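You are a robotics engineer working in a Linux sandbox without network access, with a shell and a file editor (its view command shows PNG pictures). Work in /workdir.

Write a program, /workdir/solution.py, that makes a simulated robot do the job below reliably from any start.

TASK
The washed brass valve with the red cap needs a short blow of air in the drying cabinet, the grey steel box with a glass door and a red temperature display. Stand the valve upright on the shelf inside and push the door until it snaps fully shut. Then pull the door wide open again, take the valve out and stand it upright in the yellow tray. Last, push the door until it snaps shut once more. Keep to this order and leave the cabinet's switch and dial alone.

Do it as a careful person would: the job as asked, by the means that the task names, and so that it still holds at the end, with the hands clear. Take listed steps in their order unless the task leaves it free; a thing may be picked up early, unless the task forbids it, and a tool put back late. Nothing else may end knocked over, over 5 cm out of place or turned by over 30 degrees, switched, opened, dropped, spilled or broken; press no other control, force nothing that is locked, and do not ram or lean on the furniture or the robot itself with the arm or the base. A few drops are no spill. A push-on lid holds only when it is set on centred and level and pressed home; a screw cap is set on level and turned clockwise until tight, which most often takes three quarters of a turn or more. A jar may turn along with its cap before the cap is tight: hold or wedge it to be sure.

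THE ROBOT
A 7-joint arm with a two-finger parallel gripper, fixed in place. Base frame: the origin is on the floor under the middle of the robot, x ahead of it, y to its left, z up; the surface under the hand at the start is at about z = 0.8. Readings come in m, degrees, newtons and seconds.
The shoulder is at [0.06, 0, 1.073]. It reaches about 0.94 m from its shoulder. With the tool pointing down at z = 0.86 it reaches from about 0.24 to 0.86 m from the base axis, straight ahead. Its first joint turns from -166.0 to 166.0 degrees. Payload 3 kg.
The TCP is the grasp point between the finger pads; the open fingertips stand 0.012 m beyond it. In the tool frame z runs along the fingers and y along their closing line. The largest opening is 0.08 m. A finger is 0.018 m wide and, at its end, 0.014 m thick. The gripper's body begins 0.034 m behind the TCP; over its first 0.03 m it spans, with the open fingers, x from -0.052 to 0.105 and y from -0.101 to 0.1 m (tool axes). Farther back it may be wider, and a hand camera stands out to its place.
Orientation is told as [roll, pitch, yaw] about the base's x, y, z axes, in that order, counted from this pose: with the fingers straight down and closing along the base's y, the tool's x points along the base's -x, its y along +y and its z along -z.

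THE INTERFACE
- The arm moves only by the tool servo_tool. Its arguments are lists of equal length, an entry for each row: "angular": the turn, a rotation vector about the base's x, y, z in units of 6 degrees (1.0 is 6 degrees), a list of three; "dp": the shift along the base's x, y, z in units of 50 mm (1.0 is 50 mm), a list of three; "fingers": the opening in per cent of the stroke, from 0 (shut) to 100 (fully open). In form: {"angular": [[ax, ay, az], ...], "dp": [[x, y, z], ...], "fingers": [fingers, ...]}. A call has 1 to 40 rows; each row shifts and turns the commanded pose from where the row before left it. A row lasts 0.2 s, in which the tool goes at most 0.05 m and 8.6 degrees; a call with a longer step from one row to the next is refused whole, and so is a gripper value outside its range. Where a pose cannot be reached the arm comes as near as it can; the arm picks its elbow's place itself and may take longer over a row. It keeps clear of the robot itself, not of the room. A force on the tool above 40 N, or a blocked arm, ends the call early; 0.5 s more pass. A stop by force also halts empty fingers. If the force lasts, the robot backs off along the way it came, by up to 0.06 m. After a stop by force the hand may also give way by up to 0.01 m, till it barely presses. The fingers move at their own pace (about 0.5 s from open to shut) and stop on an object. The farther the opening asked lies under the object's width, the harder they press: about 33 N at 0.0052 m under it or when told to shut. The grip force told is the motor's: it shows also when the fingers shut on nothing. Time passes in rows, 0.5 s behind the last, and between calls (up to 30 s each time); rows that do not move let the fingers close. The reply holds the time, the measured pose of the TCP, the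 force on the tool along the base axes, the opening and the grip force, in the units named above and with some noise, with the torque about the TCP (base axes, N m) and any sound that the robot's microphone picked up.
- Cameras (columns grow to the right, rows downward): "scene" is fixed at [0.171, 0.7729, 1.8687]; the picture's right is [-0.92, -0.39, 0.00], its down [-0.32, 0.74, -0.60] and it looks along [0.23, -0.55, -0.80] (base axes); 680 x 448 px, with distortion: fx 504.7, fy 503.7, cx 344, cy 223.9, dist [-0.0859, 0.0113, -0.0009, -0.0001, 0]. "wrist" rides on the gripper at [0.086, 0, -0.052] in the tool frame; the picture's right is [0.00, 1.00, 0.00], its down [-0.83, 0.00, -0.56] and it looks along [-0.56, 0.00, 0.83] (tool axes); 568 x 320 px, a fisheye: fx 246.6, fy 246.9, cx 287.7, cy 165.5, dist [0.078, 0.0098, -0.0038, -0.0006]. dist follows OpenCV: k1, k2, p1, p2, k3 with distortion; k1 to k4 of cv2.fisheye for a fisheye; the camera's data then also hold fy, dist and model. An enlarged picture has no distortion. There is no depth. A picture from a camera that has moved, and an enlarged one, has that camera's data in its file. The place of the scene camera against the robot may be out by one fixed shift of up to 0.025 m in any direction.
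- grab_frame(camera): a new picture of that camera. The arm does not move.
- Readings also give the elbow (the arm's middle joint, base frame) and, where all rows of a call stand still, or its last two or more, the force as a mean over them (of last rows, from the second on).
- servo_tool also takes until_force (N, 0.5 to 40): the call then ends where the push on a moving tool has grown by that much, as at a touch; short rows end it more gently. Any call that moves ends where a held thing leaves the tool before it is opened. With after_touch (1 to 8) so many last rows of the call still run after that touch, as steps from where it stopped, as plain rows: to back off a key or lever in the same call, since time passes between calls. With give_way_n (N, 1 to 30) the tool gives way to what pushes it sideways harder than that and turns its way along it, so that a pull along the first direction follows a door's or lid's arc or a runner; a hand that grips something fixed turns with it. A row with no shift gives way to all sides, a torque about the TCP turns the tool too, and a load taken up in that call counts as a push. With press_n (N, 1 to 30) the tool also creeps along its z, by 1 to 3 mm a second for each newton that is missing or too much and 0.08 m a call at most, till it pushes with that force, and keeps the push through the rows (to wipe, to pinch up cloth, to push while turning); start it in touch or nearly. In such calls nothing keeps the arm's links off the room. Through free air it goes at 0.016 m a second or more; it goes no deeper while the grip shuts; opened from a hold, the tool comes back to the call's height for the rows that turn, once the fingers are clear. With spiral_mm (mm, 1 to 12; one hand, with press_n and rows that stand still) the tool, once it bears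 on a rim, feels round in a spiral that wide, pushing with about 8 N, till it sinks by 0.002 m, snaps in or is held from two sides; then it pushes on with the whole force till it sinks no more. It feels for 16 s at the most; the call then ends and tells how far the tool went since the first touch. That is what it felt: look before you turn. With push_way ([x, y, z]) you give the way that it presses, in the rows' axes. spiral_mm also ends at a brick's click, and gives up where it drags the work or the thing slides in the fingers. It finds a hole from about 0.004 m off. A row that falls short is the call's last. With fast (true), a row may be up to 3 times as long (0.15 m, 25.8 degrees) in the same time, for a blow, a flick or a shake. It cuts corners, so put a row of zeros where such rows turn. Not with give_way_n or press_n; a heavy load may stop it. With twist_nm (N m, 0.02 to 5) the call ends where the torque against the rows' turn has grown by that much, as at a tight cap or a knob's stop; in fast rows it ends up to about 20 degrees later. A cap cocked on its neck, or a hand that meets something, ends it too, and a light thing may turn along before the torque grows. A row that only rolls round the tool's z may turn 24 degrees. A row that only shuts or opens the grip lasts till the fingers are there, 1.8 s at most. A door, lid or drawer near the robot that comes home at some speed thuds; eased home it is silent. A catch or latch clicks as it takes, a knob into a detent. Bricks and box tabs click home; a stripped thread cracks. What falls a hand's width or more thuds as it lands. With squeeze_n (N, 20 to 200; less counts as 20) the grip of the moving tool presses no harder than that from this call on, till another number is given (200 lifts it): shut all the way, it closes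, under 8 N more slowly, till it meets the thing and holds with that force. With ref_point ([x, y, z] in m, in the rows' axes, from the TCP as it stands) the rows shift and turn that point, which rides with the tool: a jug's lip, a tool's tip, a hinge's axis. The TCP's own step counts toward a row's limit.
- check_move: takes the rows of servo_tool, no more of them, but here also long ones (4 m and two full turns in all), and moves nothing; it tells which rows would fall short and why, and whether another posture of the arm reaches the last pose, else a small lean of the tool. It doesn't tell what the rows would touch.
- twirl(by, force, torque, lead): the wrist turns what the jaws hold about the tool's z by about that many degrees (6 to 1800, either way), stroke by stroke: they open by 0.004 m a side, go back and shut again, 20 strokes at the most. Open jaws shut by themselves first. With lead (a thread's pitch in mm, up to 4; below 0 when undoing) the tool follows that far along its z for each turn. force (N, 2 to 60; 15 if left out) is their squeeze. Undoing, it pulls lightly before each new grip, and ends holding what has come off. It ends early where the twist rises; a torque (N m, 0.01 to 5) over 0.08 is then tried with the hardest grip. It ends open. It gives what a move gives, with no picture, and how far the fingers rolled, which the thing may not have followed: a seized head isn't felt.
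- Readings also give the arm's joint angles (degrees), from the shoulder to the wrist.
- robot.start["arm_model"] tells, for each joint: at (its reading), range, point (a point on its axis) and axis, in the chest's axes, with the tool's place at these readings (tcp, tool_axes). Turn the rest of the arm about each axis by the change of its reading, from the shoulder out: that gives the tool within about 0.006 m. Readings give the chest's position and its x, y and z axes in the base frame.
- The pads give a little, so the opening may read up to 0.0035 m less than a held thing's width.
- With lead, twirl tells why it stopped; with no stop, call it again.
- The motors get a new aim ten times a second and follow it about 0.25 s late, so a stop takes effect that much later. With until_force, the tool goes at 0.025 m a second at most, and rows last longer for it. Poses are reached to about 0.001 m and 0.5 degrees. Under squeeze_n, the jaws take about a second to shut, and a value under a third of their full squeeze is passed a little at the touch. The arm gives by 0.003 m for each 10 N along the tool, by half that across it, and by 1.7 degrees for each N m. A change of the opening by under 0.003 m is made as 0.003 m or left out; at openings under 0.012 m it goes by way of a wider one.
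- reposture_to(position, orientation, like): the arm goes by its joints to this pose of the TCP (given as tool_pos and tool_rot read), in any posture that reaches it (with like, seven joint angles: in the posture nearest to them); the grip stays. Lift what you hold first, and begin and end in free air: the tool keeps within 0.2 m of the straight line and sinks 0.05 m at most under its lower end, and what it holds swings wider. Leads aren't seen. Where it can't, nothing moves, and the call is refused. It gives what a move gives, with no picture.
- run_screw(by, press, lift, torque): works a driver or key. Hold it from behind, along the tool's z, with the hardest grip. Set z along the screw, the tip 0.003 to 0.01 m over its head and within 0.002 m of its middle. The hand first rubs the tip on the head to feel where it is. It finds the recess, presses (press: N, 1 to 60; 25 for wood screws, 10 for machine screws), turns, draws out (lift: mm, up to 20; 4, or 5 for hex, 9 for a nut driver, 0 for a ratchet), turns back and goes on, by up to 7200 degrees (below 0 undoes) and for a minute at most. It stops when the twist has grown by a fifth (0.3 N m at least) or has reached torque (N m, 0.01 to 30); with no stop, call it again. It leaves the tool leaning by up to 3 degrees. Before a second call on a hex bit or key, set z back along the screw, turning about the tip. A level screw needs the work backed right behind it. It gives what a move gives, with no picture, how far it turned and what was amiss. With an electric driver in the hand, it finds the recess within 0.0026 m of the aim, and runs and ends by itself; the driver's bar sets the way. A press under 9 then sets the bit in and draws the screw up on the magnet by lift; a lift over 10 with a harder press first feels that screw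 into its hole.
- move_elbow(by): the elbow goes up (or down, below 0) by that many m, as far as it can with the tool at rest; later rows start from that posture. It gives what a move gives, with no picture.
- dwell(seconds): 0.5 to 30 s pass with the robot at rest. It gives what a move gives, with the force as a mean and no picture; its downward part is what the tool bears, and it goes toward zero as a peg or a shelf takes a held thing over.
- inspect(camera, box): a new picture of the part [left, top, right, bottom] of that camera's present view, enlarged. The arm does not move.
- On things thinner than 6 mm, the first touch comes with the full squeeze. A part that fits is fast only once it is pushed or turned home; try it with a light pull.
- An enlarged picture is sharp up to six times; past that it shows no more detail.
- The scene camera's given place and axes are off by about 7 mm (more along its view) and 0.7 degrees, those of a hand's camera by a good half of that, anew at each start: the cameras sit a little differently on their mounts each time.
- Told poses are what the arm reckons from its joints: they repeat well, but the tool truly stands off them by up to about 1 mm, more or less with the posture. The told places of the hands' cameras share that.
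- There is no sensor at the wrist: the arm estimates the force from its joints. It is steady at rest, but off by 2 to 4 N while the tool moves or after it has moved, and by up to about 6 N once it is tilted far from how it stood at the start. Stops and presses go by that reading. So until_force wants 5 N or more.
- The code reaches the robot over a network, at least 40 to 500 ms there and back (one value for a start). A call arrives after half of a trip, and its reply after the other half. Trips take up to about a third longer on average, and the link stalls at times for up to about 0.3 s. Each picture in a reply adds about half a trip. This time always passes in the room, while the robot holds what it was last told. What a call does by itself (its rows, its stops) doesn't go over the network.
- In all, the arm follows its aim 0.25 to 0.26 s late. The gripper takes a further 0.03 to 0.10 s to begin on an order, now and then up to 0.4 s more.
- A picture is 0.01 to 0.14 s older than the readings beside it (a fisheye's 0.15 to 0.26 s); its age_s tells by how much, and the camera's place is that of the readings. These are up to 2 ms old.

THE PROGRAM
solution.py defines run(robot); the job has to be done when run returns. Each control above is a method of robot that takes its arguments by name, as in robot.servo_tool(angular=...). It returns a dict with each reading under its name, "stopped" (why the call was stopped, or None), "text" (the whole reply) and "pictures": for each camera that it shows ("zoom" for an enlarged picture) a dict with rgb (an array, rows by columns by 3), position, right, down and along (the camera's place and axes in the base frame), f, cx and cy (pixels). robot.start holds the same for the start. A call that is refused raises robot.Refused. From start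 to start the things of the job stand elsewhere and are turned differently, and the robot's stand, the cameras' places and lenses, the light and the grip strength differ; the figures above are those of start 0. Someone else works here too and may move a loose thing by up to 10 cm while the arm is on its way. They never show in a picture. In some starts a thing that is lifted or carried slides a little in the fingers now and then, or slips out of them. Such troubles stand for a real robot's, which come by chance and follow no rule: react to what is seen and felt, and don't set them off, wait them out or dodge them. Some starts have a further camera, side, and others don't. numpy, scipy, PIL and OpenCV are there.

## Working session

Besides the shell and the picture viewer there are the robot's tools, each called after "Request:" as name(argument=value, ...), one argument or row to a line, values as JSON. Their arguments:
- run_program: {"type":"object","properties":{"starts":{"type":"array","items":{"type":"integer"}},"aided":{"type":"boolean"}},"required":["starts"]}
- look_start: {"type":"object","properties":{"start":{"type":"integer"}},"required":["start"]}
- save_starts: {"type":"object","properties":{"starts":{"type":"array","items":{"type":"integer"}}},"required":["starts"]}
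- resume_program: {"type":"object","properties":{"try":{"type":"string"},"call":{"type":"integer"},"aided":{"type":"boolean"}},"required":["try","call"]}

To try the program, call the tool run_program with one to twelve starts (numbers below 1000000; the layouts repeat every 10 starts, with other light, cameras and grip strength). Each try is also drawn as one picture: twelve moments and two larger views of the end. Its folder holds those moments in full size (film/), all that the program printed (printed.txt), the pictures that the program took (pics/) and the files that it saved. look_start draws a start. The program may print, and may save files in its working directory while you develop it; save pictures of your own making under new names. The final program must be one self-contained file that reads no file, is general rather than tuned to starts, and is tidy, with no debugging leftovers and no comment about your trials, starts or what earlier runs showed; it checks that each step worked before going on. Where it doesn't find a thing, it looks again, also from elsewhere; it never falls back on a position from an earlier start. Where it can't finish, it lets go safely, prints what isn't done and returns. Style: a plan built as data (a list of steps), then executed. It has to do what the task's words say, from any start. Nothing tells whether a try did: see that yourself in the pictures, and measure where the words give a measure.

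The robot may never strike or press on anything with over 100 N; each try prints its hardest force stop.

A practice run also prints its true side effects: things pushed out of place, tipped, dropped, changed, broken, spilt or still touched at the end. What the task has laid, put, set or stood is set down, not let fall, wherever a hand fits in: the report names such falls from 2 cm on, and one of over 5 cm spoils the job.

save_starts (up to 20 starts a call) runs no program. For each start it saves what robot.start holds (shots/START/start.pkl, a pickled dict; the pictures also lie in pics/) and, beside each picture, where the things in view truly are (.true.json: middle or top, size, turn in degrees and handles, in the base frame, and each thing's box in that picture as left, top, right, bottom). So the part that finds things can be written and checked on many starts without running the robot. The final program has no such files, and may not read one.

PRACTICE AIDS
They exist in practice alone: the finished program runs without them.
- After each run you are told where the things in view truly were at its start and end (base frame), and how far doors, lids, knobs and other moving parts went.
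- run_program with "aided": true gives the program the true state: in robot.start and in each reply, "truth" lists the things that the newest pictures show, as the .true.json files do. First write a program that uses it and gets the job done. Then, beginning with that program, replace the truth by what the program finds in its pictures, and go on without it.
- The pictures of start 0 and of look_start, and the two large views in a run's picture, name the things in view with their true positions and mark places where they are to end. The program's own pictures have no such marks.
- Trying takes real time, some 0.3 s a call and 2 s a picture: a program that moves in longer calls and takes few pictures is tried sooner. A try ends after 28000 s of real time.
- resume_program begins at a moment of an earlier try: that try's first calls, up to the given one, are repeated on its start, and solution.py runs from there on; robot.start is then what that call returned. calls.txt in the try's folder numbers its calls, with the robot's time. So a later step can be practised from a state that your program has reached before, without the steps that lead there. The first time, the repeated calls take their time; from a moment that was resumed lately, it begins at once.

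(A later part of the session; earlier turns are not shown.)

```bash
cd /workdir && cat src/e_see.py src/f_valve.py src/g_tray.py
```

```text
# ---------------------------------------------------------------- pictures

class Picture:
    """A picture of the hand's camera, taken with the fingers this far open.

    The mount is how far the camera sits off its told pose: a shift and a turn in its own axes.
    """

    def __init__(self, data, opening, mount):
        self.focal = np.array([data["f"], data.get("fy", data["f"])])
        self.centre = np.array([data["cx"], data["cy"]])
        self.fisheye = np.array(data["dist"]) if data.get("model") == "fisheye" else None
        self.told_position = np.array(data["position"])
        told = np.array([data["right"], data["down"], data["along"]]).T
        self.told_axes = Rotation.from_matrix(told).as_matrix()
        self.opening = opening
        self.remount(mount)
        rgb = cv2.GaussianBlur(data["rgb"].astype(np.float32) / 255, (0, 0), 0.7)
        self.size = np.array(rgb.shape[1::-1])
        self.grey = rgb.mean(2)
        self.redness = rgb[..., 0] - rgb[..., 1:].max(2)
        self.hue, self.saturation, self.value = cv2.split(cv2.cvtColor(rgb, cv2.COLOR_RGB2HSV))
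        yellow = self.hue[self.colour(50, 15, 0.7) > 0]
        self.tray_hue = np.median(yellow) if len(yellow) > 1500 else 55.0

    def remount(self, mount):
        self.mount = mount
        self.position = self.told_position + self.told_axes @ mount[:3]
        self.axes = self.told_axes @ Rotation.from_rotvec(mount[3:]).as_matrix()

    def colour(self, hue, spread, saturation):
        """Which pixels have about this hue and at least this saturation."""
        near = np.abs(wrap(self.hue - hue)) < spread
        return (near & (self.saturation > saturation) & (self.value > 0.06)).astype(np.float32)

    def stretch(self, angle):
        return 1 + sum(k * angle ** (2 * n + 2) for n, k in enumerate(self.fisheye))

    def pixels(self, points):
        local = (points - self.position) @ self.axes
        if self.fisheye is None:
            scale = 1 / np.maximum(local[..., 2], 1e-6)
        else:
            aside = np.hypot(local[..., 0], local[..., 1]) + 1e-9
            angle = np.minimum(np.arctan2(aside, local[..., 2]), 1.5)
            scale = angle * self.stretch(angle) / aside
        return local[..., :2] * scale[..., None] * self.focal + self.centre

    def rays(self, pixels):
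        flat = (np.asarray(pixels, float) - self.centre) / self.focal
        if self.fisheye is not None:
            angle = radius = np.linalg.norm(flat, axis=-1, keepdims=True) + 1e-9
            for _ in range(8):
                angle = radius / self.stretch(angle)
            flat = flat * np.tan(angle) / radius
        return unit(np.concatenate([flat, np.ones_like(flat[..., :1])], -1)) @ self.axes.T

    def at_height(self, pixels, z):
        rays = self.rays(pixels)
        return self.position + rays * (z - self.position[2]) / np.minimum(rays[..., 2:], -0.05)

    def shows(self, points):
        """Which points lie inside the picture and are not hidden by the hand."""
        pixels = self.pixels(points)
        rays = unit(points - self.position) @ self.axes
        shown = (pixels > 1).all(-1) & (pixels < self.size - 2).all(-1) & (rays[..., 2] > 0.45)
        x, y, z = np.moveaxis(rays @ CAMERA_AXES.T, -1, 0)
        for face in (0.011, -0.011):
            far = (face - CAMERA_PLACE[0]) / np.minimum(x, -1e-3)
            out, ahead = np.abs(far * y) - self.opening / 2, CAMERA_PLACE[2] + far * z
            finger = (ahead < 0.018) & (out > -0.005) & (out < 0.028 - 0.45 * ahead)
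            shown &= ~finger & (ahead > -0.026)
        return shown

    def sample(self, layer, points):
        """A layer's values where the points appear; NaN for those that do not show."""
        pixels = self.pixels(points)
        values = map_coordinates(layer, [pixels[..., 1], pixels[..., 0]], order=1)
        return np.where(self.shows(points), values, np.nan)

    def blobs(self, mask, least=6):
        """The pixels of each connected part of a mask, largest first."""
        count, labels, stats, _ = cv2.connectedComponentsWithStats(mask.astype(np.uint8))
        large = [k for k in np.argsort(-stats[:, 4]) if k and stats[k, 4] >= least]
        return [np.argwhere(labels == k)[:, ::-1] for k in large[:25]]


def mean_of_seen(values, axis=-1):
    seen = np.isfinite(values)
    return np.where(seen, values, 0).sum(axis) / np.maximum(seen.sum(axis), 1)


def peak_near(scores, k):
    """Where between its neighbours the peak at this index lies, in steps."""
    if not 0 < k < len(scores) - 1:
        return 0.0
    a, b, c = scores[k - 1:k + 2]
    return 0.5 * (a - c) / min(a - 2 * b + c, -1e-9)


# ---------------------------------------------------------------- seeing the cabinet

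# Patches on the cabinet's front, each painted over those before it: x, y0, y1, z0, z1, shade.
FRONT_PATCHES = np.array([
    (FRONT_X, -0.492, 0.0, 0.004, 0.36, 0.8),           # steel body
    (FRONT_X, -0.335, -0.025, 0.026, 0.335, 0.4),       # opening
    (0.0155, -0.483, -0.370, 0.010, 0.351, 0.2),        # control panel
    (0.0145, -0.470, -0.383, 0.291, 0.328, 0.1),        # display
    (0.015, -0.440, -0.413, 0.2315, 0.2405, 1.0),       # labels
    (0.015, -0.469, -0.442, 0.2185, 0.2275, 1.0),
    (0.015, -0.469, -0.442, 0.1925, 0.2015, 1.0),
    (0.015, -0.454, -0.398, 0.168, 0.180, 1.0),
    (0.015, -0.440, -0.413, 0.1215, 0.1305, 1.0),
    (0.015, -0.4735, -0.4465, 0.0955, 0.105, 1.0),
    (0.015, -0.454, -0.398, 0.058, 0.070, 1.0),
])
SWITCH = np.array([0.002, -0.426, 0.1])
DIGITS = np.array([(0.015, y, z) for y in np.linspace(-0.458, -0.402, 10)
                   for z in np.linspace(0.3, 0.318, 4)])
PANEL_MIDDLE = np.array([0.0155, -0.426, 0.18])


def front_shade(points):
    shade = np.zeros(len(points))
    _, y, z = points.T
    for _, y0, y1, z0, z1, value in FRONT_PATCHES:
        shade[(y > y0) & (y < y1) & (z > z0) & (z < z1)] = value
    return shade


def spot_cabinet(picture):
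    """Roughly where the cabinet stands, by its green switch under the red display, or None."""
    front = np.array([(FRONT_X, y, z) for y in np.arange(-0.488, 0, 0.006)
                      for z in np.arange(0.015, 0.36, 0.02)])
    shade = front_shade(front)
    brightness = np.log(picture.grey + 0.02)
    red = cv2.dilate(picture.colour(0, 20, 0.4), np.ones((3, 3)))
    best, found = 0.45, None
    for blob in picture.blobs(picture.colour(140, 20, 0.55)):
        switch = picture.at_height(blob.mean(0), BENCH_Z + SWITCH[2])
        sight = switch - picture.position
        across = np.sqrt(len(blob)) / picture.focal[0] * np.linalg.norm(sight)
        if not 0.015 < across < 0.05 or np.linalg.norm(switch[:2]) > 1.2:
            continue
        for turn, nearer in product(np.arange(-80.0, 81, 2), (-0.015, 0.0, 0.015)):
            yaw = heading_of(sight) + turn
            cabinet = Cabinet(switch - nearer * unit(sight) - about_z(yaw) @ SWITCH, yaw)
            if mean_of_seen(picture.sample(red, cabinet.to_base(DIGITS))) < 0.5:
                continue
            values = picture.sample(brightness, cabinet.to_base(front))
            seen = np.isfinite(values)
            if seen.mean() > 0.6:
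                score = np.corrcoef(values[seen], shade[seen])[0, 1]
                if score > best:
                    best, found = score, cabinet
    return found


def front_edges():
    """Short pieces of the patches' edges: middle, half of the length, way to the light side."""
    pieces = []
    for x, y0, y1, z0, z1, _ in FRONT_PATCHES[1:]:
        corners = np.array([(x, y0, z0), (x, y1, z0), (x, y1, z1), (x, y0, z1), (x, y0, z0)])
        for a, b in zip(corners, corners[1:]):
            count = int(np.ceil(np.linalg.norm(b - a) / 0.03))
            normal = np.cross([1, 0, 0], unit(b - a))
            for middle in np.linspace(a, b, 2 * count + 1)[1::2]:
                dark, light = front_shade(middle + np.outer([-1e-3, 1e-3], normal))
                pieces.append((middle, 0.35 * (b - a) / count, np.sign(light - dark) * normal))
    return np.array(pieces).transpose(1, 0, 2)


def find_edges(picture, cabinet, reach):
    """The edge pieces that show within this reach, and the ray to each in the camera's axes."""
    middles, halves, normals = front_edges()
    offsets = np.linspace(-reach - 0.002, reach + 0.002, 41)
    points = (middles[:, None, None] + offsets[:, None, None] * normals[:, None, None]
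              + np.linspace(-1, 1, 7)[:, None] * halves[:, None, None])
    profiles = picture.sample(picture.grey, cabinet.to_base(points)).mean(2)
    pieces, places = [], []
    for piece, profile in enumerate(profiles):
        if np.isfinite(profile).all():
            slope = np.gradient(gaussian_filter1d(profile, 1.5))
            k = np.argmax(slope)
            rise = profile[k:k + 6].max() / (profile[max(k - 5, 0):k + 1].min() + 0.01)
            if 1 < k < len(offsets) - 2 and rise > 1.15:
                offset = offsets[k] + peak_near(slope, k) * (offsets[1] - offsets[0])
                pieces.append(piece)
                places.append(middles[piece] + offset * normals[piece])
    rays = unit(cabinet.to_base(np.reshape(places, (-1, 3))) - picture.position) @ picture.axes
    return middles[pieces], unit(halves[pieces]), rays


def fit_cabinet(pictures, cabinet):
    """The cabinet's exact place and the camera's mount, from the edges in several views."""
    def misses(state, edges):
        guess = Cabinet(state[:3], np.degrees(state[3]))
        parts = []
        for picture, (middles, ways, rays) in zip(pictures, edges):
            picture.remount(state[4:])
            planes = np.cross(guess.to_base(middles) - picture.position, ways @ about_z(guess.yaw).T)
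            parts.append((unit(planes) * (rays @ picture.axes.T)).sum(1))
        return np.concatenate(parts)

    def residuals(state, edges, scatter):
        scaled = misses(state, edges) / scatter
        tempered = np.sign(scaled) * np.sqrt(np.log1p(scaled ** 2))
        return np.r_[tempered, state[4:] / np.repeat([0.002, 0.004], 3), (state[2] - BENCH_Z) / 0.001]

    state = np.r_[cabinet.origin, np.radians(cabinet.yaw), np.zeros(6)]
    for reach in (0.02, 0.012, 0.008, 0.005, 0.003, 0.003):
        edges = [find_edges(picture, cabinet, reach) for picture in pictures]
        state = least_squares(residuals, state, x_scale=0.01, args=(edges, 0.5 * reach)).x
        cabinet = Cabinet(state[:3], np.degrees(state[3]))
    matched = (np.abs(misses(state, edges)) < 0.002).sum()
    return (cabinet, state[4:]) if matched > 25 * len(pictures) else (None, None)


# The outline of the door and of its window: pairs of (along, outward, up) points.
DOOR_LINES = np.array([
    [(0.08, out, z), (0.32, out, z)] for out in (0.0, -0.016) for z in (0.007, 0.04, 0.325, 0.355)
] + [[(along, out, 0.06), (along, out, 0.31)] for out in (0.0, -0.016) for along in (0.325, 0.359)])


def measure_door(picture, cabinet):
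    """The angle at which the door's outline fits the picture best, or None."""
    angles = np.arange(-2.0, 113, 0.5)
    lines = np.linspace(DOOR_LINES[:, 0], DOOR_LINES[:, 1], 33, axis=1)
    points = np.array([cabinet.on_door(lines, angle) for angle in angles])
    brightness = np.log(cv2.GaussianBlur(picture.grey, (0, 0), 0.8) + 0.02)
    down, right = (picture.sample(slope, points) for slope in np.gradient(brightness))
    ways = unit(np.gradient(picture.pixels(points), axis=2))
    across = (down * ways[..., 0] - right * ways[..., 1]).reshape(len(angles), -1, 11)
    along = (down * ways[..., 1] + right * ways[..., 0]).reshape(len(angles), -1, 11)
    crisp = np.maximum(np.abs(mean_of_seen(across)) - 2 * mean_of_seen(np.abs(along)), 0)
    scores = gaussian_filter1d(np.tanh(crisp / 0.08).sum(1), 1.5) / crisp.shape[1]
    return angles, scores


# ---------------------------------------------------------------- seeing the valve

def ring(count):
    angles = np.linspace(0, 2 * np.pi, count, endpoint=False)
    return np.c_[np.cos(angles), np.sin(angles)]


# The corners of the red cap, from its middle: a disc with a bar on it.
CAP_CORNERS = np.array(
    [(x, y, z) for x, y in CAP_RADIUS * ring(20) for z in (0.091, 0.095)]
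    + list(product((-0.0155, 0.0155), (-0.0045, 0.0045), (0.115,)))) - CAP_HEIGHT * UP

# How freely a fit may shift the valve along x, y, z and lean it about x, y of its own frame.
ONLY_SHIFT = (1.0, 1.0, 1.0, 1e-4, 1e-4)
ON_THE_LEVEL = (1.0, 1.0, 0.001, 1e-4, 1e-4)


class RedPatch:
    """A red patch in a picture, held as the cone of rays that encloses it."""

    def __init__(self, picture, pixels):
        self.picture = picture
        rays = picture.rays(pixels)
        self.way = unit(rays.mean(0))
        normals = ring(24) @ frame_along(self.way, picture.axes[:, 0])[:, :2].T
        spans = rays @ normals.T / (rays @ self.way)[:, None]
        bounds = spans.max(0) + 0.3 / picture.focal[0]
        self.across = 2 * bounds.mean()
        outermost = pixels[spans.argmax(0)]
        whole = (outermost > 0).all(1) & (outermost < picture.size - 1).all(1)
        self.normals, self.bounds = normals[whole], bounds[whole]

    def may_be_cap(self, place):
        """Whether a cap at this place would show about here and about this large."""
        sight = place - self.picture.position
        aside = np.linalg.norm(np.cross(sight, self.way))
        return aside < 0.012 and 0.024 < self.across * (sight @ self.way) < 0.046

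    def misses(self, corners):
        """How far the corners' outline lies outside the patch, in units of what is usual."""
        sight = corners - self.picture.position
        depth = sight @ self.way
        spans = (sight @ self.normals.T / depth[:, None]).max(0)
        return (spans - self.bounds) / (0.0004 / depth.mean() + 0.5 / self.picture.focal[0])


def red_patches(picture):
    patches = []
    for blob in picture.blobs(picture.colour(0, 20, 0.33) * (picture.redness > 0.03), 30):
        redness = picture.redness[blob[:, 1], blob[:, 0]]
        if np.percentile(picture.saturation[blob[:, 1], blob[:, 0]], 80) > 0.55:
            patches.append(RedPatch(picture, blob[redness > 0.4 * np.percentile(redness, 65)]))
    return [patch for patch in patches if len(patch.bounds) >= 12]


def fit_cap(patches, valve, play, across=UP[::-1]):
    """The valve near the given one whose cap fits the patches best, and the misfit.

    The play is how freely it may shift along x, y, z and lean about x, y of its own frame.
    """
    frame = frame_along(valve.axis, across)

    def corners(state):
        lean = frame @ Rotation.from_rotvec([*state[3:5], 0]).as_matrix()
        turned = CAP_CORNERS @ (lean @ about_z(np.degrees(state[5]))).T
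        return valve.at(CAP_HEIGHT) + frame @ state[:3] + turned, lean[:, 2]

    def residuals(state):
        points, _ = corners(state)
        return np.concatenate([patch.misses(points) for patch in patches] + [state[:5] / play])

    fit = min((least_squares(residuals, [0, 0, 0, 0, 0, spin], x_scale=[0.02] * 3 + [1] * 3,
                             loss="soft_l1", max_nfev=25) for spin in (0.0, 1.0, 2.1)),
              key=lambda fit: fit.cost)
    axis = corners(fit.x)[1]
    foot = valve.at(CAP_HEIGHT) + frame @ fit.x[:3] - CAP_HEIGHT * axis
    return Valve(foot, axis), np.sqrt(np.mean(fit.fun[:-5] ** 2))


def brass_layer(picture):
    """How much each pixel looks like brass, which is a little more orange than the tray."""
    likeness = np.interp(picture.hue - picture.tray_hue, [-30, -22, -5, -1, 8, 14], [0, 1, 1, 0.3, 0.3, 0])
    likeness *= np.interp(picture.saturation, [0.35, 0.55], [0, 1])
    return np.where(picture.colour(0, 22, 0.5) > 0, np.nan, likeness)


def brass_scores(pictures, cap, axes):
    """For each way that the valve may point from this cap: how well a brass body shows there."""
    scores = []
    for picture in pictures:
        middles = cap - np.linspace(0.02, 0.095, 12)[:, None] * axes[:, None]
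        sides = unit(np.cross(axes, cap - picture.position))
        offsets = np.array([-0.022, -0.011, 0.0, 0.011, 0.022])
        points = middles[:, :, None] + offsets[:, None] * sides[:, None, None]
        values = picture.sample(brass_layer(picture), points)
        inside, beside = mean_of_seen(values[..., 1:4]), mean_of_seen(values[..., ::4])
        scores.append(np.where(np.isfinite(values[..., 2]), inside - beside, 0.1).mean(1))
    return np.mean(scores, 0)


def standing_valve(picture, foot, within):
    """The valve where it stands upright, on a level with this place and near it, or None."""
    best, found = 1.6, None
    for patch in red_patches(picture):
        if patch.way[2] < -0.05:
            cap = picture.position + patch.way * (foot[2] + CAP_HEIGHT - picture.position[2]) / patch.way[2]
            if np.linalg.norm((cap - foot)[:2]) < within + 0.01 and patch.may_be_cap(cap):
                valve, misfit = fit_cap([patch], Valve(cap - CAP_HEIGHT * UP),
                                        ON_THE_LEVEL)
                if misfit < best and np.linalg.norm(valve.foot - foot) < within:
                    best, found = misfit, Valve(np.r_[valve.foot[:2], foot[2]])
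    return found


def crossing(a, b):
    """The point nearest to the middle rays of two patches."""
    planes = [np.eye(3) - np.outer(patch.way, patch.way) for patch in (a, b)]
    return np.linalg.solve(sum(planes), planes[0] @ a.picture.position + planes[1] @ b.picture.position)


def any_valve(pictures, cabinet):
    """The valve, however it stands or lies, from pictures out of several places; or None."""
    patches = [patch for picture in pictures for patch in red_patches(picture)]
    caps = []
    for a, b in combinations(patches, 2):
        if a.picture is not b.picture and a.way @ b.way < 0.985:
            cap = crossing(a, b)
            x, y, z = cabinet.from_base(cap)
            on_bench = BENCH_EDGE_X - 0.05 < x < 0.3 and -1.3 < y < 0.4 and 0 < z < 0.22
            new = all(np.linalg.norm(cap - other) > 0.02 for other in caps)
            if on_bench and new and a.may_be_cap(cap) and b.may_be_cap(cap):
                caps.append(cap)
    ways = unit(np.random.default_rng(2).normal(size=(2000, 3)))
    nudges = ways[:300] * np.linspace(0, 0.2, 300)[:, None]
    best, found = 0.22, None
    for cap in caps:
        own = [patch for patch in patches if patch.may_be_cap(cap)]
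        views = [patch.picture for patch in own]
        axes = ways[cap[2] - CAP_HEIGHT * ways[:, 2] > cabinet.origin[2] - 0.012]
        axis = axes[np.argmax(brass_scores(views, cap, axes))]
        for _ in range(2):
            valve, misfit = fit_cap(own, Valve(cap - CAP_HEIGHT * axis, axis), ONLY_SHIFT)
            cap, axes = valve.at(CAP_HEIGHT), unit(axis + nudges)
            scores = brass_scores(views, cap, axes)
            axis = unit(axes[scores > scores.max() - 0.03].mean(0))
        DEBUG.append((cabinet.from_base(cap).round(3), len(own), round(scores.max(), 2), round(misfit, 2)))
        if scores.max() > best and misfit < 2.5:
            best, found = scores.max(), Valve(cap - CAP_HEIGHT * axis, axis)
    return found
# ---------------------------------------------------------------- seeing the tray

def tray_layer(picture, dimmest=0.0):
    yellow = picture.colour(picture.tray_hue, 6, 0.68)
    return yellow * (picture.value > dimmest * np.median(picture.value[yellow > 0])) if yellow.any() else yellow


def grid(low, high, step):
    ticks = [np.arange(a, b + step / 2, step) for a, b in zip(low, high)]
    return np.stack(np.meshgrid(*ticks, indexing="ij"), -1)


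def find_tray(pictures, around, reach, turn):
    """Where the yellow tray stands, within this reach and turn of a frame; or None."""
    span = reach + 0.26
    cells = grid((-span, -span, 0), (span, span, 0), CELL)[:, :, 0]
    places = around.to_base(cells)
    # The tray's footprint is what shows yellow both at the height of its foot and of its rim.
    seen = [np.min([picture.sample(tray_layer(picture), places + z * UP) for z in (0, TRAY_RIM_Z)], 0)
            for picture in pictures]
    votes = mean_of_seen(np.array(seen) - 0.35, axis=0).astype(np.float32)
    middle = (len(cells) - 1) / 2
    apart = np.linalg.norm(cells, axis=-1)
    size = tuple(int(2 * half / CELL + 1.5) for half in TRAY_HALF[::-1])
    best, found = 0.06, None
    for angle in np.arange(-turn, turn + 0.1, 1.0):
        turned = cv2.warpAffine(votes, cv2.getRotationMatrix2D((middle, middle), -angle, 1), votes.shape)
        scores = np.where(apart < reach, cv2.blur(turned, size) - 0.02 * apart, 0)
        k = np.unravel_index(np.argmax(scores), scores.shape)
        if scores[k] > best:
            best = scores[k]
            found = Tray(around.to_base(about_z(angle) @ cells[k]), around.yaw + angle)
    DEBUG.append(best)
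    return found


def map_tray(pictures, tray):
    """The tray with its distances filled in: what no picture sees yellow through is a part."""
    cells = grid(*TRAY_GRID, CELL)
    places = tray.to_base(cells)
    clear = np.any([picture.sample(tray_layer(picture, 0.65), places) > 0.6 for picture in pictures], 0)
    inset = (TRAY_HALF - np.abs(cells[..., :2])).min(-1)
    z = cells[..., 2]
    footprint = binary_opening((~clear & (z < 0.021) & (inset > 0.012)).any(2), np.ones((2, 2)))
    parts = np.logical_and.accumulate(footprint[..., None] & (~clear | (z < 0.021)), 2)
    # Over a flat part the views leave a cone; its top is where that begins to narrow.
    labels, count = label(footprint)
    for k in range(1, count + 1):
        areas = parts[labels == k].sum(0)
        if not areas[z[0, 0] > TRAY_PARTS_Z].any():
            parts[labels == k] &= areas > 0.75 * areas[0]
    rim = (inset > -0.003) & (inset < 0.009) & (z < TRAY_RIM_Z + 0.001)
    filled = rim | parts & (z < TRAY_PARTS_Z + 0.001)
    return Tray(tray.origin, tray.yaw, distance_transform_edt(~filled) * CELL)


def tray_spots(tray):
    """Places on the tray's floor with room for the valve, each with a cost for being tight."""
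    half = TRAY_HALF - 0.04
    places = tray.to_base(grid((*-half, TRAY_FLOOR_Z), (*half, TRAY_FLOOR_Z), 0.01).reshape(-1, 3))
    gaps = tray.gaps(places)
    spots = []
    for k in np.argsort(-gaps):
        if gaps[k] > 0.026 and all(np.linalg.norm(places[k] - other) > 0.02 for other, _ in spots):
            spots.append((places[k], 1.5 * np.exp(-(gaps[k] - 0.026) / 0.008)))
    return spots[:30]
```

```bash
cd /workdir && cat tmp/aided2.py tmp/scene.py tmp/feas3.py tmp/data.py tmp/v1.py tmp/v2.py tmp/v4.py; ls runs runs/007_start101 runs/007_start101/pics
```

```text
import time, json, builtins
_LOG=open('log.txt','w')
def print(*a): builtins.print(*a,file=_LOG,flush=True)
np.set_printoptions(precision=4,suppress=True,linewidth=170)
def log(r):
    extra=[l for l in r['text'].split('\n') if l.split(':')[0] not in ('t','tool_pos','tool_rot','ft_force','ft_torque','grip_width','grasp_force','joint angles','elbow','chest position','chest axes','mean force',"joints allow a turn about the tool's z of")]
    v=[(t['centre'],t['tilt']) for t in r.get('truth',[]) if t['name']=='relief valve']
    print('  t',r['t'],r['tool_pos'],r['tool_rot'],'F',r['ft_force'],'w',r['grip_width'],r['grasp_force'],r['joint angles'],v,extra or '')
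_note=Hand.note
def note(s,r): log(r); return _note(s,r)
Hand.note=note
def run(robot):
    h=Hand(robot); arm=h.arm; T={}; PIC=[]; POSTS=[np.empty((0,4))]
    def keep(r,tag):
        for t in r['truth']:
            if t['name']!='stripped parts tray' or 'top' in t: T[t['name']]=t
        PIC.append(dict(tag=tag,t=h.reading['t'],truth=r['truth'],tool_pos=h.reading['tool_pos'],tool_rot=h.reading['tool_rot'],width=h.width))
        json.dump(PIC,open('truth.json','w'))
    def see(tag):
        r=robot.grab_frame(camera='wrist'); keep(r,tag)
        v=[t for t in r['truth'] if t['name'] in('relief valve','dryer door','stripped parts tray')]
        print('   truth',tag,[(t.get('centre',t.get('top')),t.get('tilt'),t.get('now'),t.get('yaw')) for t in v]); return r['pictures']['wrist']
    def zoom(tag,pic,P,half):
        X=(P-pic['position'])@np.c_[pic['right'],pic['down'],pic['along']]; r=np.hypot(*X[:2]); t=np.arctan2(r,X[2])
        u,v=X[:2]/r*t*(1+0.078*t*t)*pic['f']+[pic['cx'],pic['cy']]
        keep(robot.inspect(camera='wrist',box=[int(max(0,u-half)),int(max(0,v-half)),int(min(568,u+half)),int(min(320,v+half))]),tag)
    def start(routes,room):
        t=time.time(); rs=rank_routes(arm,room,routes)
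        rs=sorted(rs,key=lambda r:r.cost+np.abs(r.posture-h.joints).sum()/1500)
        r=rs[0]; p=joint_path(arm,room,h.joints,r.posture,h.opening); print('route',len(rs),r.cost,r.gap,r.joint_room,r.posture,len(p),time.time()-t)
        h.take_posture(p); return r
    def go(r,*names,length=0.025):
        pts=[p for n in names for p in r[n]]
        q=np.radians([h.joints]); path=[h.where(pts[0])]+pts
        for a,b in zip(path,path[1:]):
            for p in np.linspace(a,b,20): q,_=arm.follow(q,p[None,:3],tool_axes(p[None]),2)
        print(names); h.go(pts,length); print('   joints-pred',(h.joints-np.degrees(q[0])).round(1),'pos err',h.position-pts[-1][:3])
    keep(robot.start,'start')
    h.shift((TRAVEL_Z-h.position[2])*UP)
    for b in (0,):
        start([Route({'view':[waypoint(arm.shoulder*[1,1,0]+0.36*level(b)+TRAVEL_Z*UP,b,80,0,OPEN,0)]})],Room()); see('survey')
    d=T['dryer door']; pv=np.array(d['pivot']); yaw=np.round((heading_of(np.array(d['centre'])-pv)-172.2)/45)*45
    c=Cabinet(np.array([*pv[:2],0.8]),wrap(yaw),100.)
    def foot(): return np.array(T['relief valve']['centre'])-0.045*UP
    def view(tag,eye,target,roll,room):
        start(view_routes(eye,target,roll,h.opening,c.door),room); return see(tag)
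    panel=c.to_base([0.0155,-0.426,0.19])
    for tag,eye,tg,roll in (('top',(-0.3,-0.72,0.55),(0,-0.43,0.15),180),('right',(-0.33,-0.6,0.55),(0,-0.42,0.12),0),('left',(-0.36,-0.16,0.55),(0,-0.25,0.12),0)):
        pic=view(tag,c.to_base(eye),c.to_base(tg),roll,Room()); zoom(tag+'_zoom',pic,panel,85)
    def overview(tag): view(tag,c.to_base((-0.36,-0.16,0.55)),c.to_base((0,-0.2,0.1)),0,Room(c))
    def carry(targets):
        f=foot(); room=Room(c,np.array([[*f[:2],0.02,f[2]+0.116]]),POSTS[0])
        h.fingers(OPEN)
        r=start(carry_routes(arm,c,f,targets),room); see('view')
        if np.linalg.norm(foot()-f)>0.01: print('MOVED'); return carry(targets)
        go(r,'ready'); see('ready')
        if np.linalg.norm(foot()-f)>0.01: print('MOVED2'); go(r,'view'); return carry(targets)
        go(r,'grip',length=0.012); h.fingers(SHUT); see('held')
        go(r,'lift',length=0.01); go(r,'clear'); see('clear'); go(r,'near'); see('near'); go(r,'over'); see('over')
        print(h.drive([changed(r['down'][0],0.005*UP)],0.005)); print(h.drive([changed(r['down'][0],-0.008*UP)],0.001,until_force=7), r['down'][0][:3])
        h.fingers(OPEN); go(r,'back'); see('placed')
    def swing(goal):
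        h.fingers(SHUT)
        r=start(edge_routes(arm,c,goal),Room(c))
        go(r,'ready')
        if goal>0:
            go(r,'sweep',length=0.015)
        else:
            last=r['sweep'][-1]; out=c.to_base([-1,0,0])-c.origin
            print(h.drive(r['sweep'][:-1]+[changed(last,0.02*out)],0.015))
            for k in range(20):
                h.shift(-out*0.002,0.001); print('   x',c.from_base(h.position),'F',h.force@out)
                if h.force@out>30: break
        c.door=goal; go(r,'off'); overview('door%d'%goal)
    carry([(c.to_base(SHELF_SPOT),0)])
    swing(0)
    h.fingers(0.045); r=start(handle_routes(c,AJAR),Room(c)); see('handle'); go(r,'grip',length=0.012); h.fingers(SHUT)
    for p in r['pull'][:2]: h.drive([p],0.002)
    print(h.drive(r['pull'][2:],0.01)); h.fingers(0.035); go(r,'off'); c.door=AJAR; overview('ajar')
    swing(WIDE_OPEN)
    tr=T['stripped parts tray']; top=np.array(tr['top']); b=heading_of(top-arm.shoulder)
    view('tray',top-0.22*level(b)+0.42*UP,top,0,Room(c))
    view('tray2',top+0.0*level(b)-0.2*level(b+90)*np.sign(-b)+0.42*UP,top,180,Room(c))
    tr=T['stripped parts tray']; top=np.array(tr['top'])
    parts=np.array([t['centre'] for p in PIC[-2:] for t in p['truth'] if np.linalg.norm(np.array(t.get('centre',[9,9,9]))-top)<0.25 and t['centre'][2]<0.86 and t['name'] not in('relief valve','stripped parts tray')])
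    sp=[top+a*level(tr['yaw'])+b*level(tr['yaw']+90) for a in np.arange(-0.16,0.17,0.02) for b in (-0.045,0,0.045)]
    ps=np.array([[*(np.array(t['centre'][:2])+k*(t['size'][0]-t['size'][1])/2*level(t['yaw'])[:2]),t['size'][1]/2,t['foot_top_z'][1]] for p in PIC[-2:] for t in p['truth'] if t['name'].split()[0] in('used','valve','shaft') for k in(-1,0,1)])
    POSTS[0]=np.unique(ps.round(3),axis=0); fr=[(np.linalg.norm(ps[:,:2]-s[:2],axis=1)-ps[:,2]).min() for s in sp]
    sp=[(sp[k],0.5*np.exp(-(fr[k]-0.03)/0.015)) for k in np.argsort(fr)[::-1][:14] if fr[k]>0.03]; print(sp)
    carry(sp)
    swing(0)
import sys,pickle,time; sys.path.insert(0,'tmp')
from data import *
DEBUG=[]
for f in('a_head','b_plan','c_routes','e_see','f_valve','g_tray'): exec(open(f'src/{f}.py').read())
np.set_printoptions(precision=3,suppress=True,linewidth=170)
arm=Arm(pickle.load(open('shots/3/start.pkl','rb')))
def scenes():
    if not os.path.exists('tmp/scenes.pkl'):
        F=pickle.load(open('tmp/fits.pkl','rb')); S={}
        for d in RUNS[:10]:
            P=loadrun(d); c=Cabinet(*F[d][:2],100); G=[Picture(p['pic'],p['width'],F[d][2]) for p in P]; tags=[p['tag'] for p in P]
            V=[G[k] for k in ((3,5,tags.index('tray'),tags.index('tray2')) if 'tray' in tags else (1,3,5))]
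            T=map_tray(V,find_tray(V,Placed(c.to_base([-0.12,-0.45,0]),c.yaw+90),0.6,90))
            v=[thing(p,'relief valve') for p in P if thing(p,'relief valve')][0]
            S[layout(d)]=(c.origin,c.yaw,T.origin,T.yaw,T.distances,np.array(v['centre'])-0.045*UP)
        pickle.dump(S,open('tmp/scenes.pkl','wb'))
    return {k:Room(Cabinet(s[0],s[1],100.),Tray(*s[2:5]),Valve(s[5])) for k,s in sorted(pickle.load(open('tmp/scenes.pkl','rb')).items())}
def rep(n,rs,t,f):
    print('  ',n,len(rs),'%.1fs'%(time.time()-t),*(('score %.2f gap %.3f jr %.0f'%(rs[0].score,rs[0].gap,rs[0].joint_room),f(rs[0]),rs[0].posture.round()) if rs else ['NONE']),flush=True)
def desc(c): return lambda r:'grip h%.0f p%.0f held %.3f | down h%.0f at %s | travel %.3f hop %.3f'%(wrap(r['grip'][0][3]-c.yaw),r['grip'][0][4],r['grip'][0][HELD],wrap(r['down'][0][3]-c.yaw),c.from_base(r['down'][0][:3]),r['carry'][-1][2]-.871,r['near'][-1][2]-.871)
def trace(room,r,only=0.03):
    c=room.cabinet; q=np.radians([r.posture]); P=[(n,p) for n,l in r.legs.items() for p in l]
    for (_,a),(n,b) in zip(P[:1]+P,P):
        worst=[9,9,999]
        for p in np.linspace(a,b,12):
            p[CONTACT]=b[CONTACT]; q,_=arm.follow(q,p[None,:3],tool_axes(p[None]),2); S=arm.spheres(q)
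            g=np.minimum(room.gaps(S,p[None,DOOR]),room.floor_gaps(S))[0]-ARM_SPHERES[:,4]
            worst=np.minimum(worst,[room.hand_clearance(p[None],tool_axes(p[None]))[0],room.arm_clearance(S,p[None])[0],arm.joint_room(q)[0]])
        print('      %-8s'%n,c.from_base(b[:3]),'h%.0f p%.0f'%(b[3]-c.yaw,b[4]),'hand %.3f arm %.3f jr %.0f'%tuple(worst),'sph',g.argmin(),g.min().round(3),np.degrees(q[0]).round())
exec(open('tmp/scene.py').read())
for k,room in scenes().items():
    c=room.cabinet; print(k)
    t=time.time(); rep('in',standing_routes(arm,room,[(c.to_base(SHELF_SPOT),0)]),t,desc(c))
    room.valve=Valve(c.to_base(SHELF_SPOT))
    t=time.time(); rep('out',standing_routes(arm,room,tray_spots(room.tray)),t,desc(c))
import json,glob,cv2,numpy as np,os
PIV={0:((.455,.582),45),1:((.794,-.031),-45),2:((.384,.653),45),3:((.865,-.101),-45),4:((.829,.005),-45),5:((.583,.44),0),6:((.455,.582),45),7:((.384,.653),45),8:((.384,.653),45),9:((.583,.44),0)}
def loadpic(f):
    c=json.load(open(f[:-4]+'.json')); c={k:(np.array(v) if isinstance(v,list) else v) for k,v in c.items()}; c['rgb']=cv2.imread(f)[...,::-1].copy(); c['file']=f; return c
def loadrun(d):
    P=[p for p in json.load(open(d+'/truth.json')) if p['tag']!='start']
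    fs=[f for f in sorted(glob.glob(d+'/pics/*.png')) if not os.path.basename(f).startswith('000')]
    fs=fs[len(fs)-len(P):]
    for p,f in zip(P,fs): p['pic']=loadpic(f)
    return P
def thing(p,name,key='centre'):
    for t in p['truth']:
        if t['name']==name and key in t: return t
RUNS=sorted(glob.glob('runs/007_*'))+['runs/006_start100']
def layout(d): return int(d[-1])
import sys,time,pickle; sys.path.insert(0,'tmp')
from data import *
for f in('a_head','e_see'): exec(open(f'src/{f}.py').read())
np.set_printoptions(precision=1,suppress=True,linewidth=170)
M={}; plot=np.full((1100,1200,3),255,np.uint8)
for n,d in enumerate(RUNS):
    o,yaw=PIV[layout(d)]; T=Cabinet(np.array([*o,.8]),yaw); P=loadrun(d)
    err=lambda c:None if c is None else np.r_[T.from_base(c.origin)*1000,wrap(c.yaw-yaw),T.from_base(c.to_base(SWITCH))[:2]*1000-SWITCH[:2]*1000]
    G={p['tag']:Picture(p['pic'],p['width'],np.zeros(6)) for p in P[:7]}
    t=time.time(); cs=[spot_cabinet(G[k]) for k in('survey','top','right','left')]; print(d[-3:],*[err(c) for c in cs],'%.1f'%(time.time()-t))
    c=[c for c in cs if c is not None][0]; t=time.time()
    c,m=fit_cabinet([G[k] for k in G if k!='survey'],c); print('     fit',err(c),None if m is None else m*1000,'%.1f'%(time.time()-t)); M[d]=(c,m)
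    out=[]
    for p in P:
        if p['tag'] in('left','door0','ajar','door100','top','right') and c:
            a,s=measure_door(Picture(p['pic'],p['width'],m),c); tr=thing(p,'dryer door'); k=s.argmax()
            out.append('%s %s: %.1f %.2f/%.2f'%(p['tag'],tr and tr['now'],a[k],s[k],s[np.abs(a-a[k])>8].max()))
    print('     ',' | '.join(out))
pickle.dump({d:(c.origin,c.yaw,m) for d,(c,m) in M.items()},open('tmp/fits.pkl','wb'))
import sys,time,pickle; sys.path.insert(0,'tmp')
from data import *
DEBUG=[]
for f in('a_head','e_see','f_valve'): exec(open(f'src/{f}.py').read())
np.set_printoptions(precision=1,suppress=True,linewidth=170)
F=pickle.load(open('tmp/fits.pkl','rb'))
for d in RUNS:
    P=loadrun(d); c=Cabinet(*F[d][:2],100); m=F[d][2]
    G=[Picture(p['pic'],p['width'],m) for p in P]
    tr=[thing(p,'relief valve') for p in P[:7] if thing(p,'relief valve')][0]; foot=np.array(tr['centre'])-0.045*UP
    t=time.time(); DEBUG.clear(); v=any_valve([G[k] for k in(0,1,3,5)],c); print(d[-3:],'any',v and ((v.foot-foot)*1000,round(v.lean,1)),'%.1f s'%(time.time()-t),[(list(a[0]*1000//1),)+a[1:] for a in DEBUG].__repr__().replace('np.float64',''))
    out=[]
    for p,g in zip(P,G):
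        tr=thing(p,'relief valve')
        if tr and p['tag'] in('left','view','ready',"placed") and tr['tilt']<3:
            foot=np.array(tr['centre'])-0.045*UP
            v=standing_valve(g,foot,0.1); 
            if v:
                e=(v.foot-foot)@about_z(heading_of(foot-g.position))*1000; mis=[fit_cap([q],v,ON_THE_LEVEL)[1] for q in red_patches(g) if q.may_be_cap(v.at(CAP_HEIGHT))]
                out.append('%s %s m%.2f b%.2f'%(p['tag'],e[:2],mis[0],brass_scores([g],v.at(CAP_HEIGHT),UP[None])[0]))
            else: out.append(p['tag']+' NONE')
    print('     ',' | '.join(out))
import sys,time,pickle; sys.path.insert(0,'tmp')
from data import *; from mont import mont
DEBUG=[]
for f in('a_head','e_see','f_valve','g_tray'): exec(open(f'src/{f}.py').read())
np.set_printoptions(precision=1,suppress=True,linewidth=170)
F=pickle.load(open('tmp/fits.pkl','rb')); ims=[]; lab=[]
for d in RUNS:
    P=loadrun(d); c=Cabinet(*F[d][:2],100); m=F[d][2]
    G=[Picture(p['pic'],p['width'],m) for p in P]; tags=[p['tag'] for p in P]
    tr=[thing(p,'stripped parts tray','top') for p in P if thing(p,'stripped parts tray','top')][0]
    def err(t): return t and (Placed(np.array(tr['top']),tr['yaw']).from_base(t.origin)[:2]*1000,round(float(wrap(2*(t.yaw-tr['yaw']))/2),1),round(float(DEBUG[-1]),2))
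    t=time.time(); T=find_tray([G[k] for k in(0,1,3,5)],Placed(c.to_base([-0.12,-0.45,0]),c.yaw+90),0.6,90); print(d[-3:],err(T),'%.1fs'%(time.time()-t),end=' ')
    if 'tray' in tags:
        k=tags.index('tray'); t=time.time(); T=find_tray(G[k:k+2],T,0.15,45); print(err(T),end=' '); T=map_tray([G[3],G[k-1],G[k],G[k+1]],T); print('%.1fs'%(time.time()-t),end=' ')
        for j in range(k,len(P)):
            if tags[j] in('near','over'): print(tags[j],err(find_tray(G[j:j+1],T,0.15,30)),end=' ')
        H=((T.distances==0).sum(2)*18).astype(np.uint8); im=cv2.resize(cv2.applyColorMap(H,cv2.COLORMAP_JET),None,fx=4,fy=4,interpolation=0)
        px=lambda p:tuple(int(v) for v in (((T.from_base(p)-TRAY_GRID[0])/CELL+.5)*4)[1::-1])
        for q in P[k]['truth']:
            if q['name'].split()[0] in('used','valve','shaft'):
                box=[np.array(q['centre'])+about_z(q['yaw'])@(np.array(q['size'])*[a,b,0]/2) for a,b in((1,1),(1,-1),(-1,-1),(-1,1))]
                cv2.polylines(im,[np.array([px(b) for b in box])],True,(255,255,255),1)
        for s,cost in tray_spots(T): cv2.circle(im,px(s),3,(0,255,0) if cost<.3 else (0,0,255),-1)
        ims.append(im); lab.append(d[-3:])
    print()
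cv2.imwrite('tmp/m.png',mont(ims,8,labels=lab))
runs:
002_start3
003_start5
004_start3
006_start100
007_start101
007_start102
007_start103
007_start104
007_start105
007_start106
007_start107
007_start108
007_start109
007_start110

runs/007_start101:
calls.txt
film
film.png
log.txt
pics
printed.txt
solution.py
truth.json

runs/007_start101/pics:
000_scene.json
000_scene.png
000_side.json
000_side.png
000_wrist.json
000_wrist.png
003_wrist.json
003_wrist.png
011_wrist.json
011_wrist.png
012_zoom.json
012_zoom.png
016_wrist.json
016_wrist.png
017_zoom.json
017_zoom.png
020_wrist.json
020_wrist.png
021_zoom.json
021_zoom.png
028_wrist.json
028_wrist.png
030_wrist.json
030_wrist.png
034_wrist.json
034_wrist.png
037_wrist.json
037_wrist.png
```

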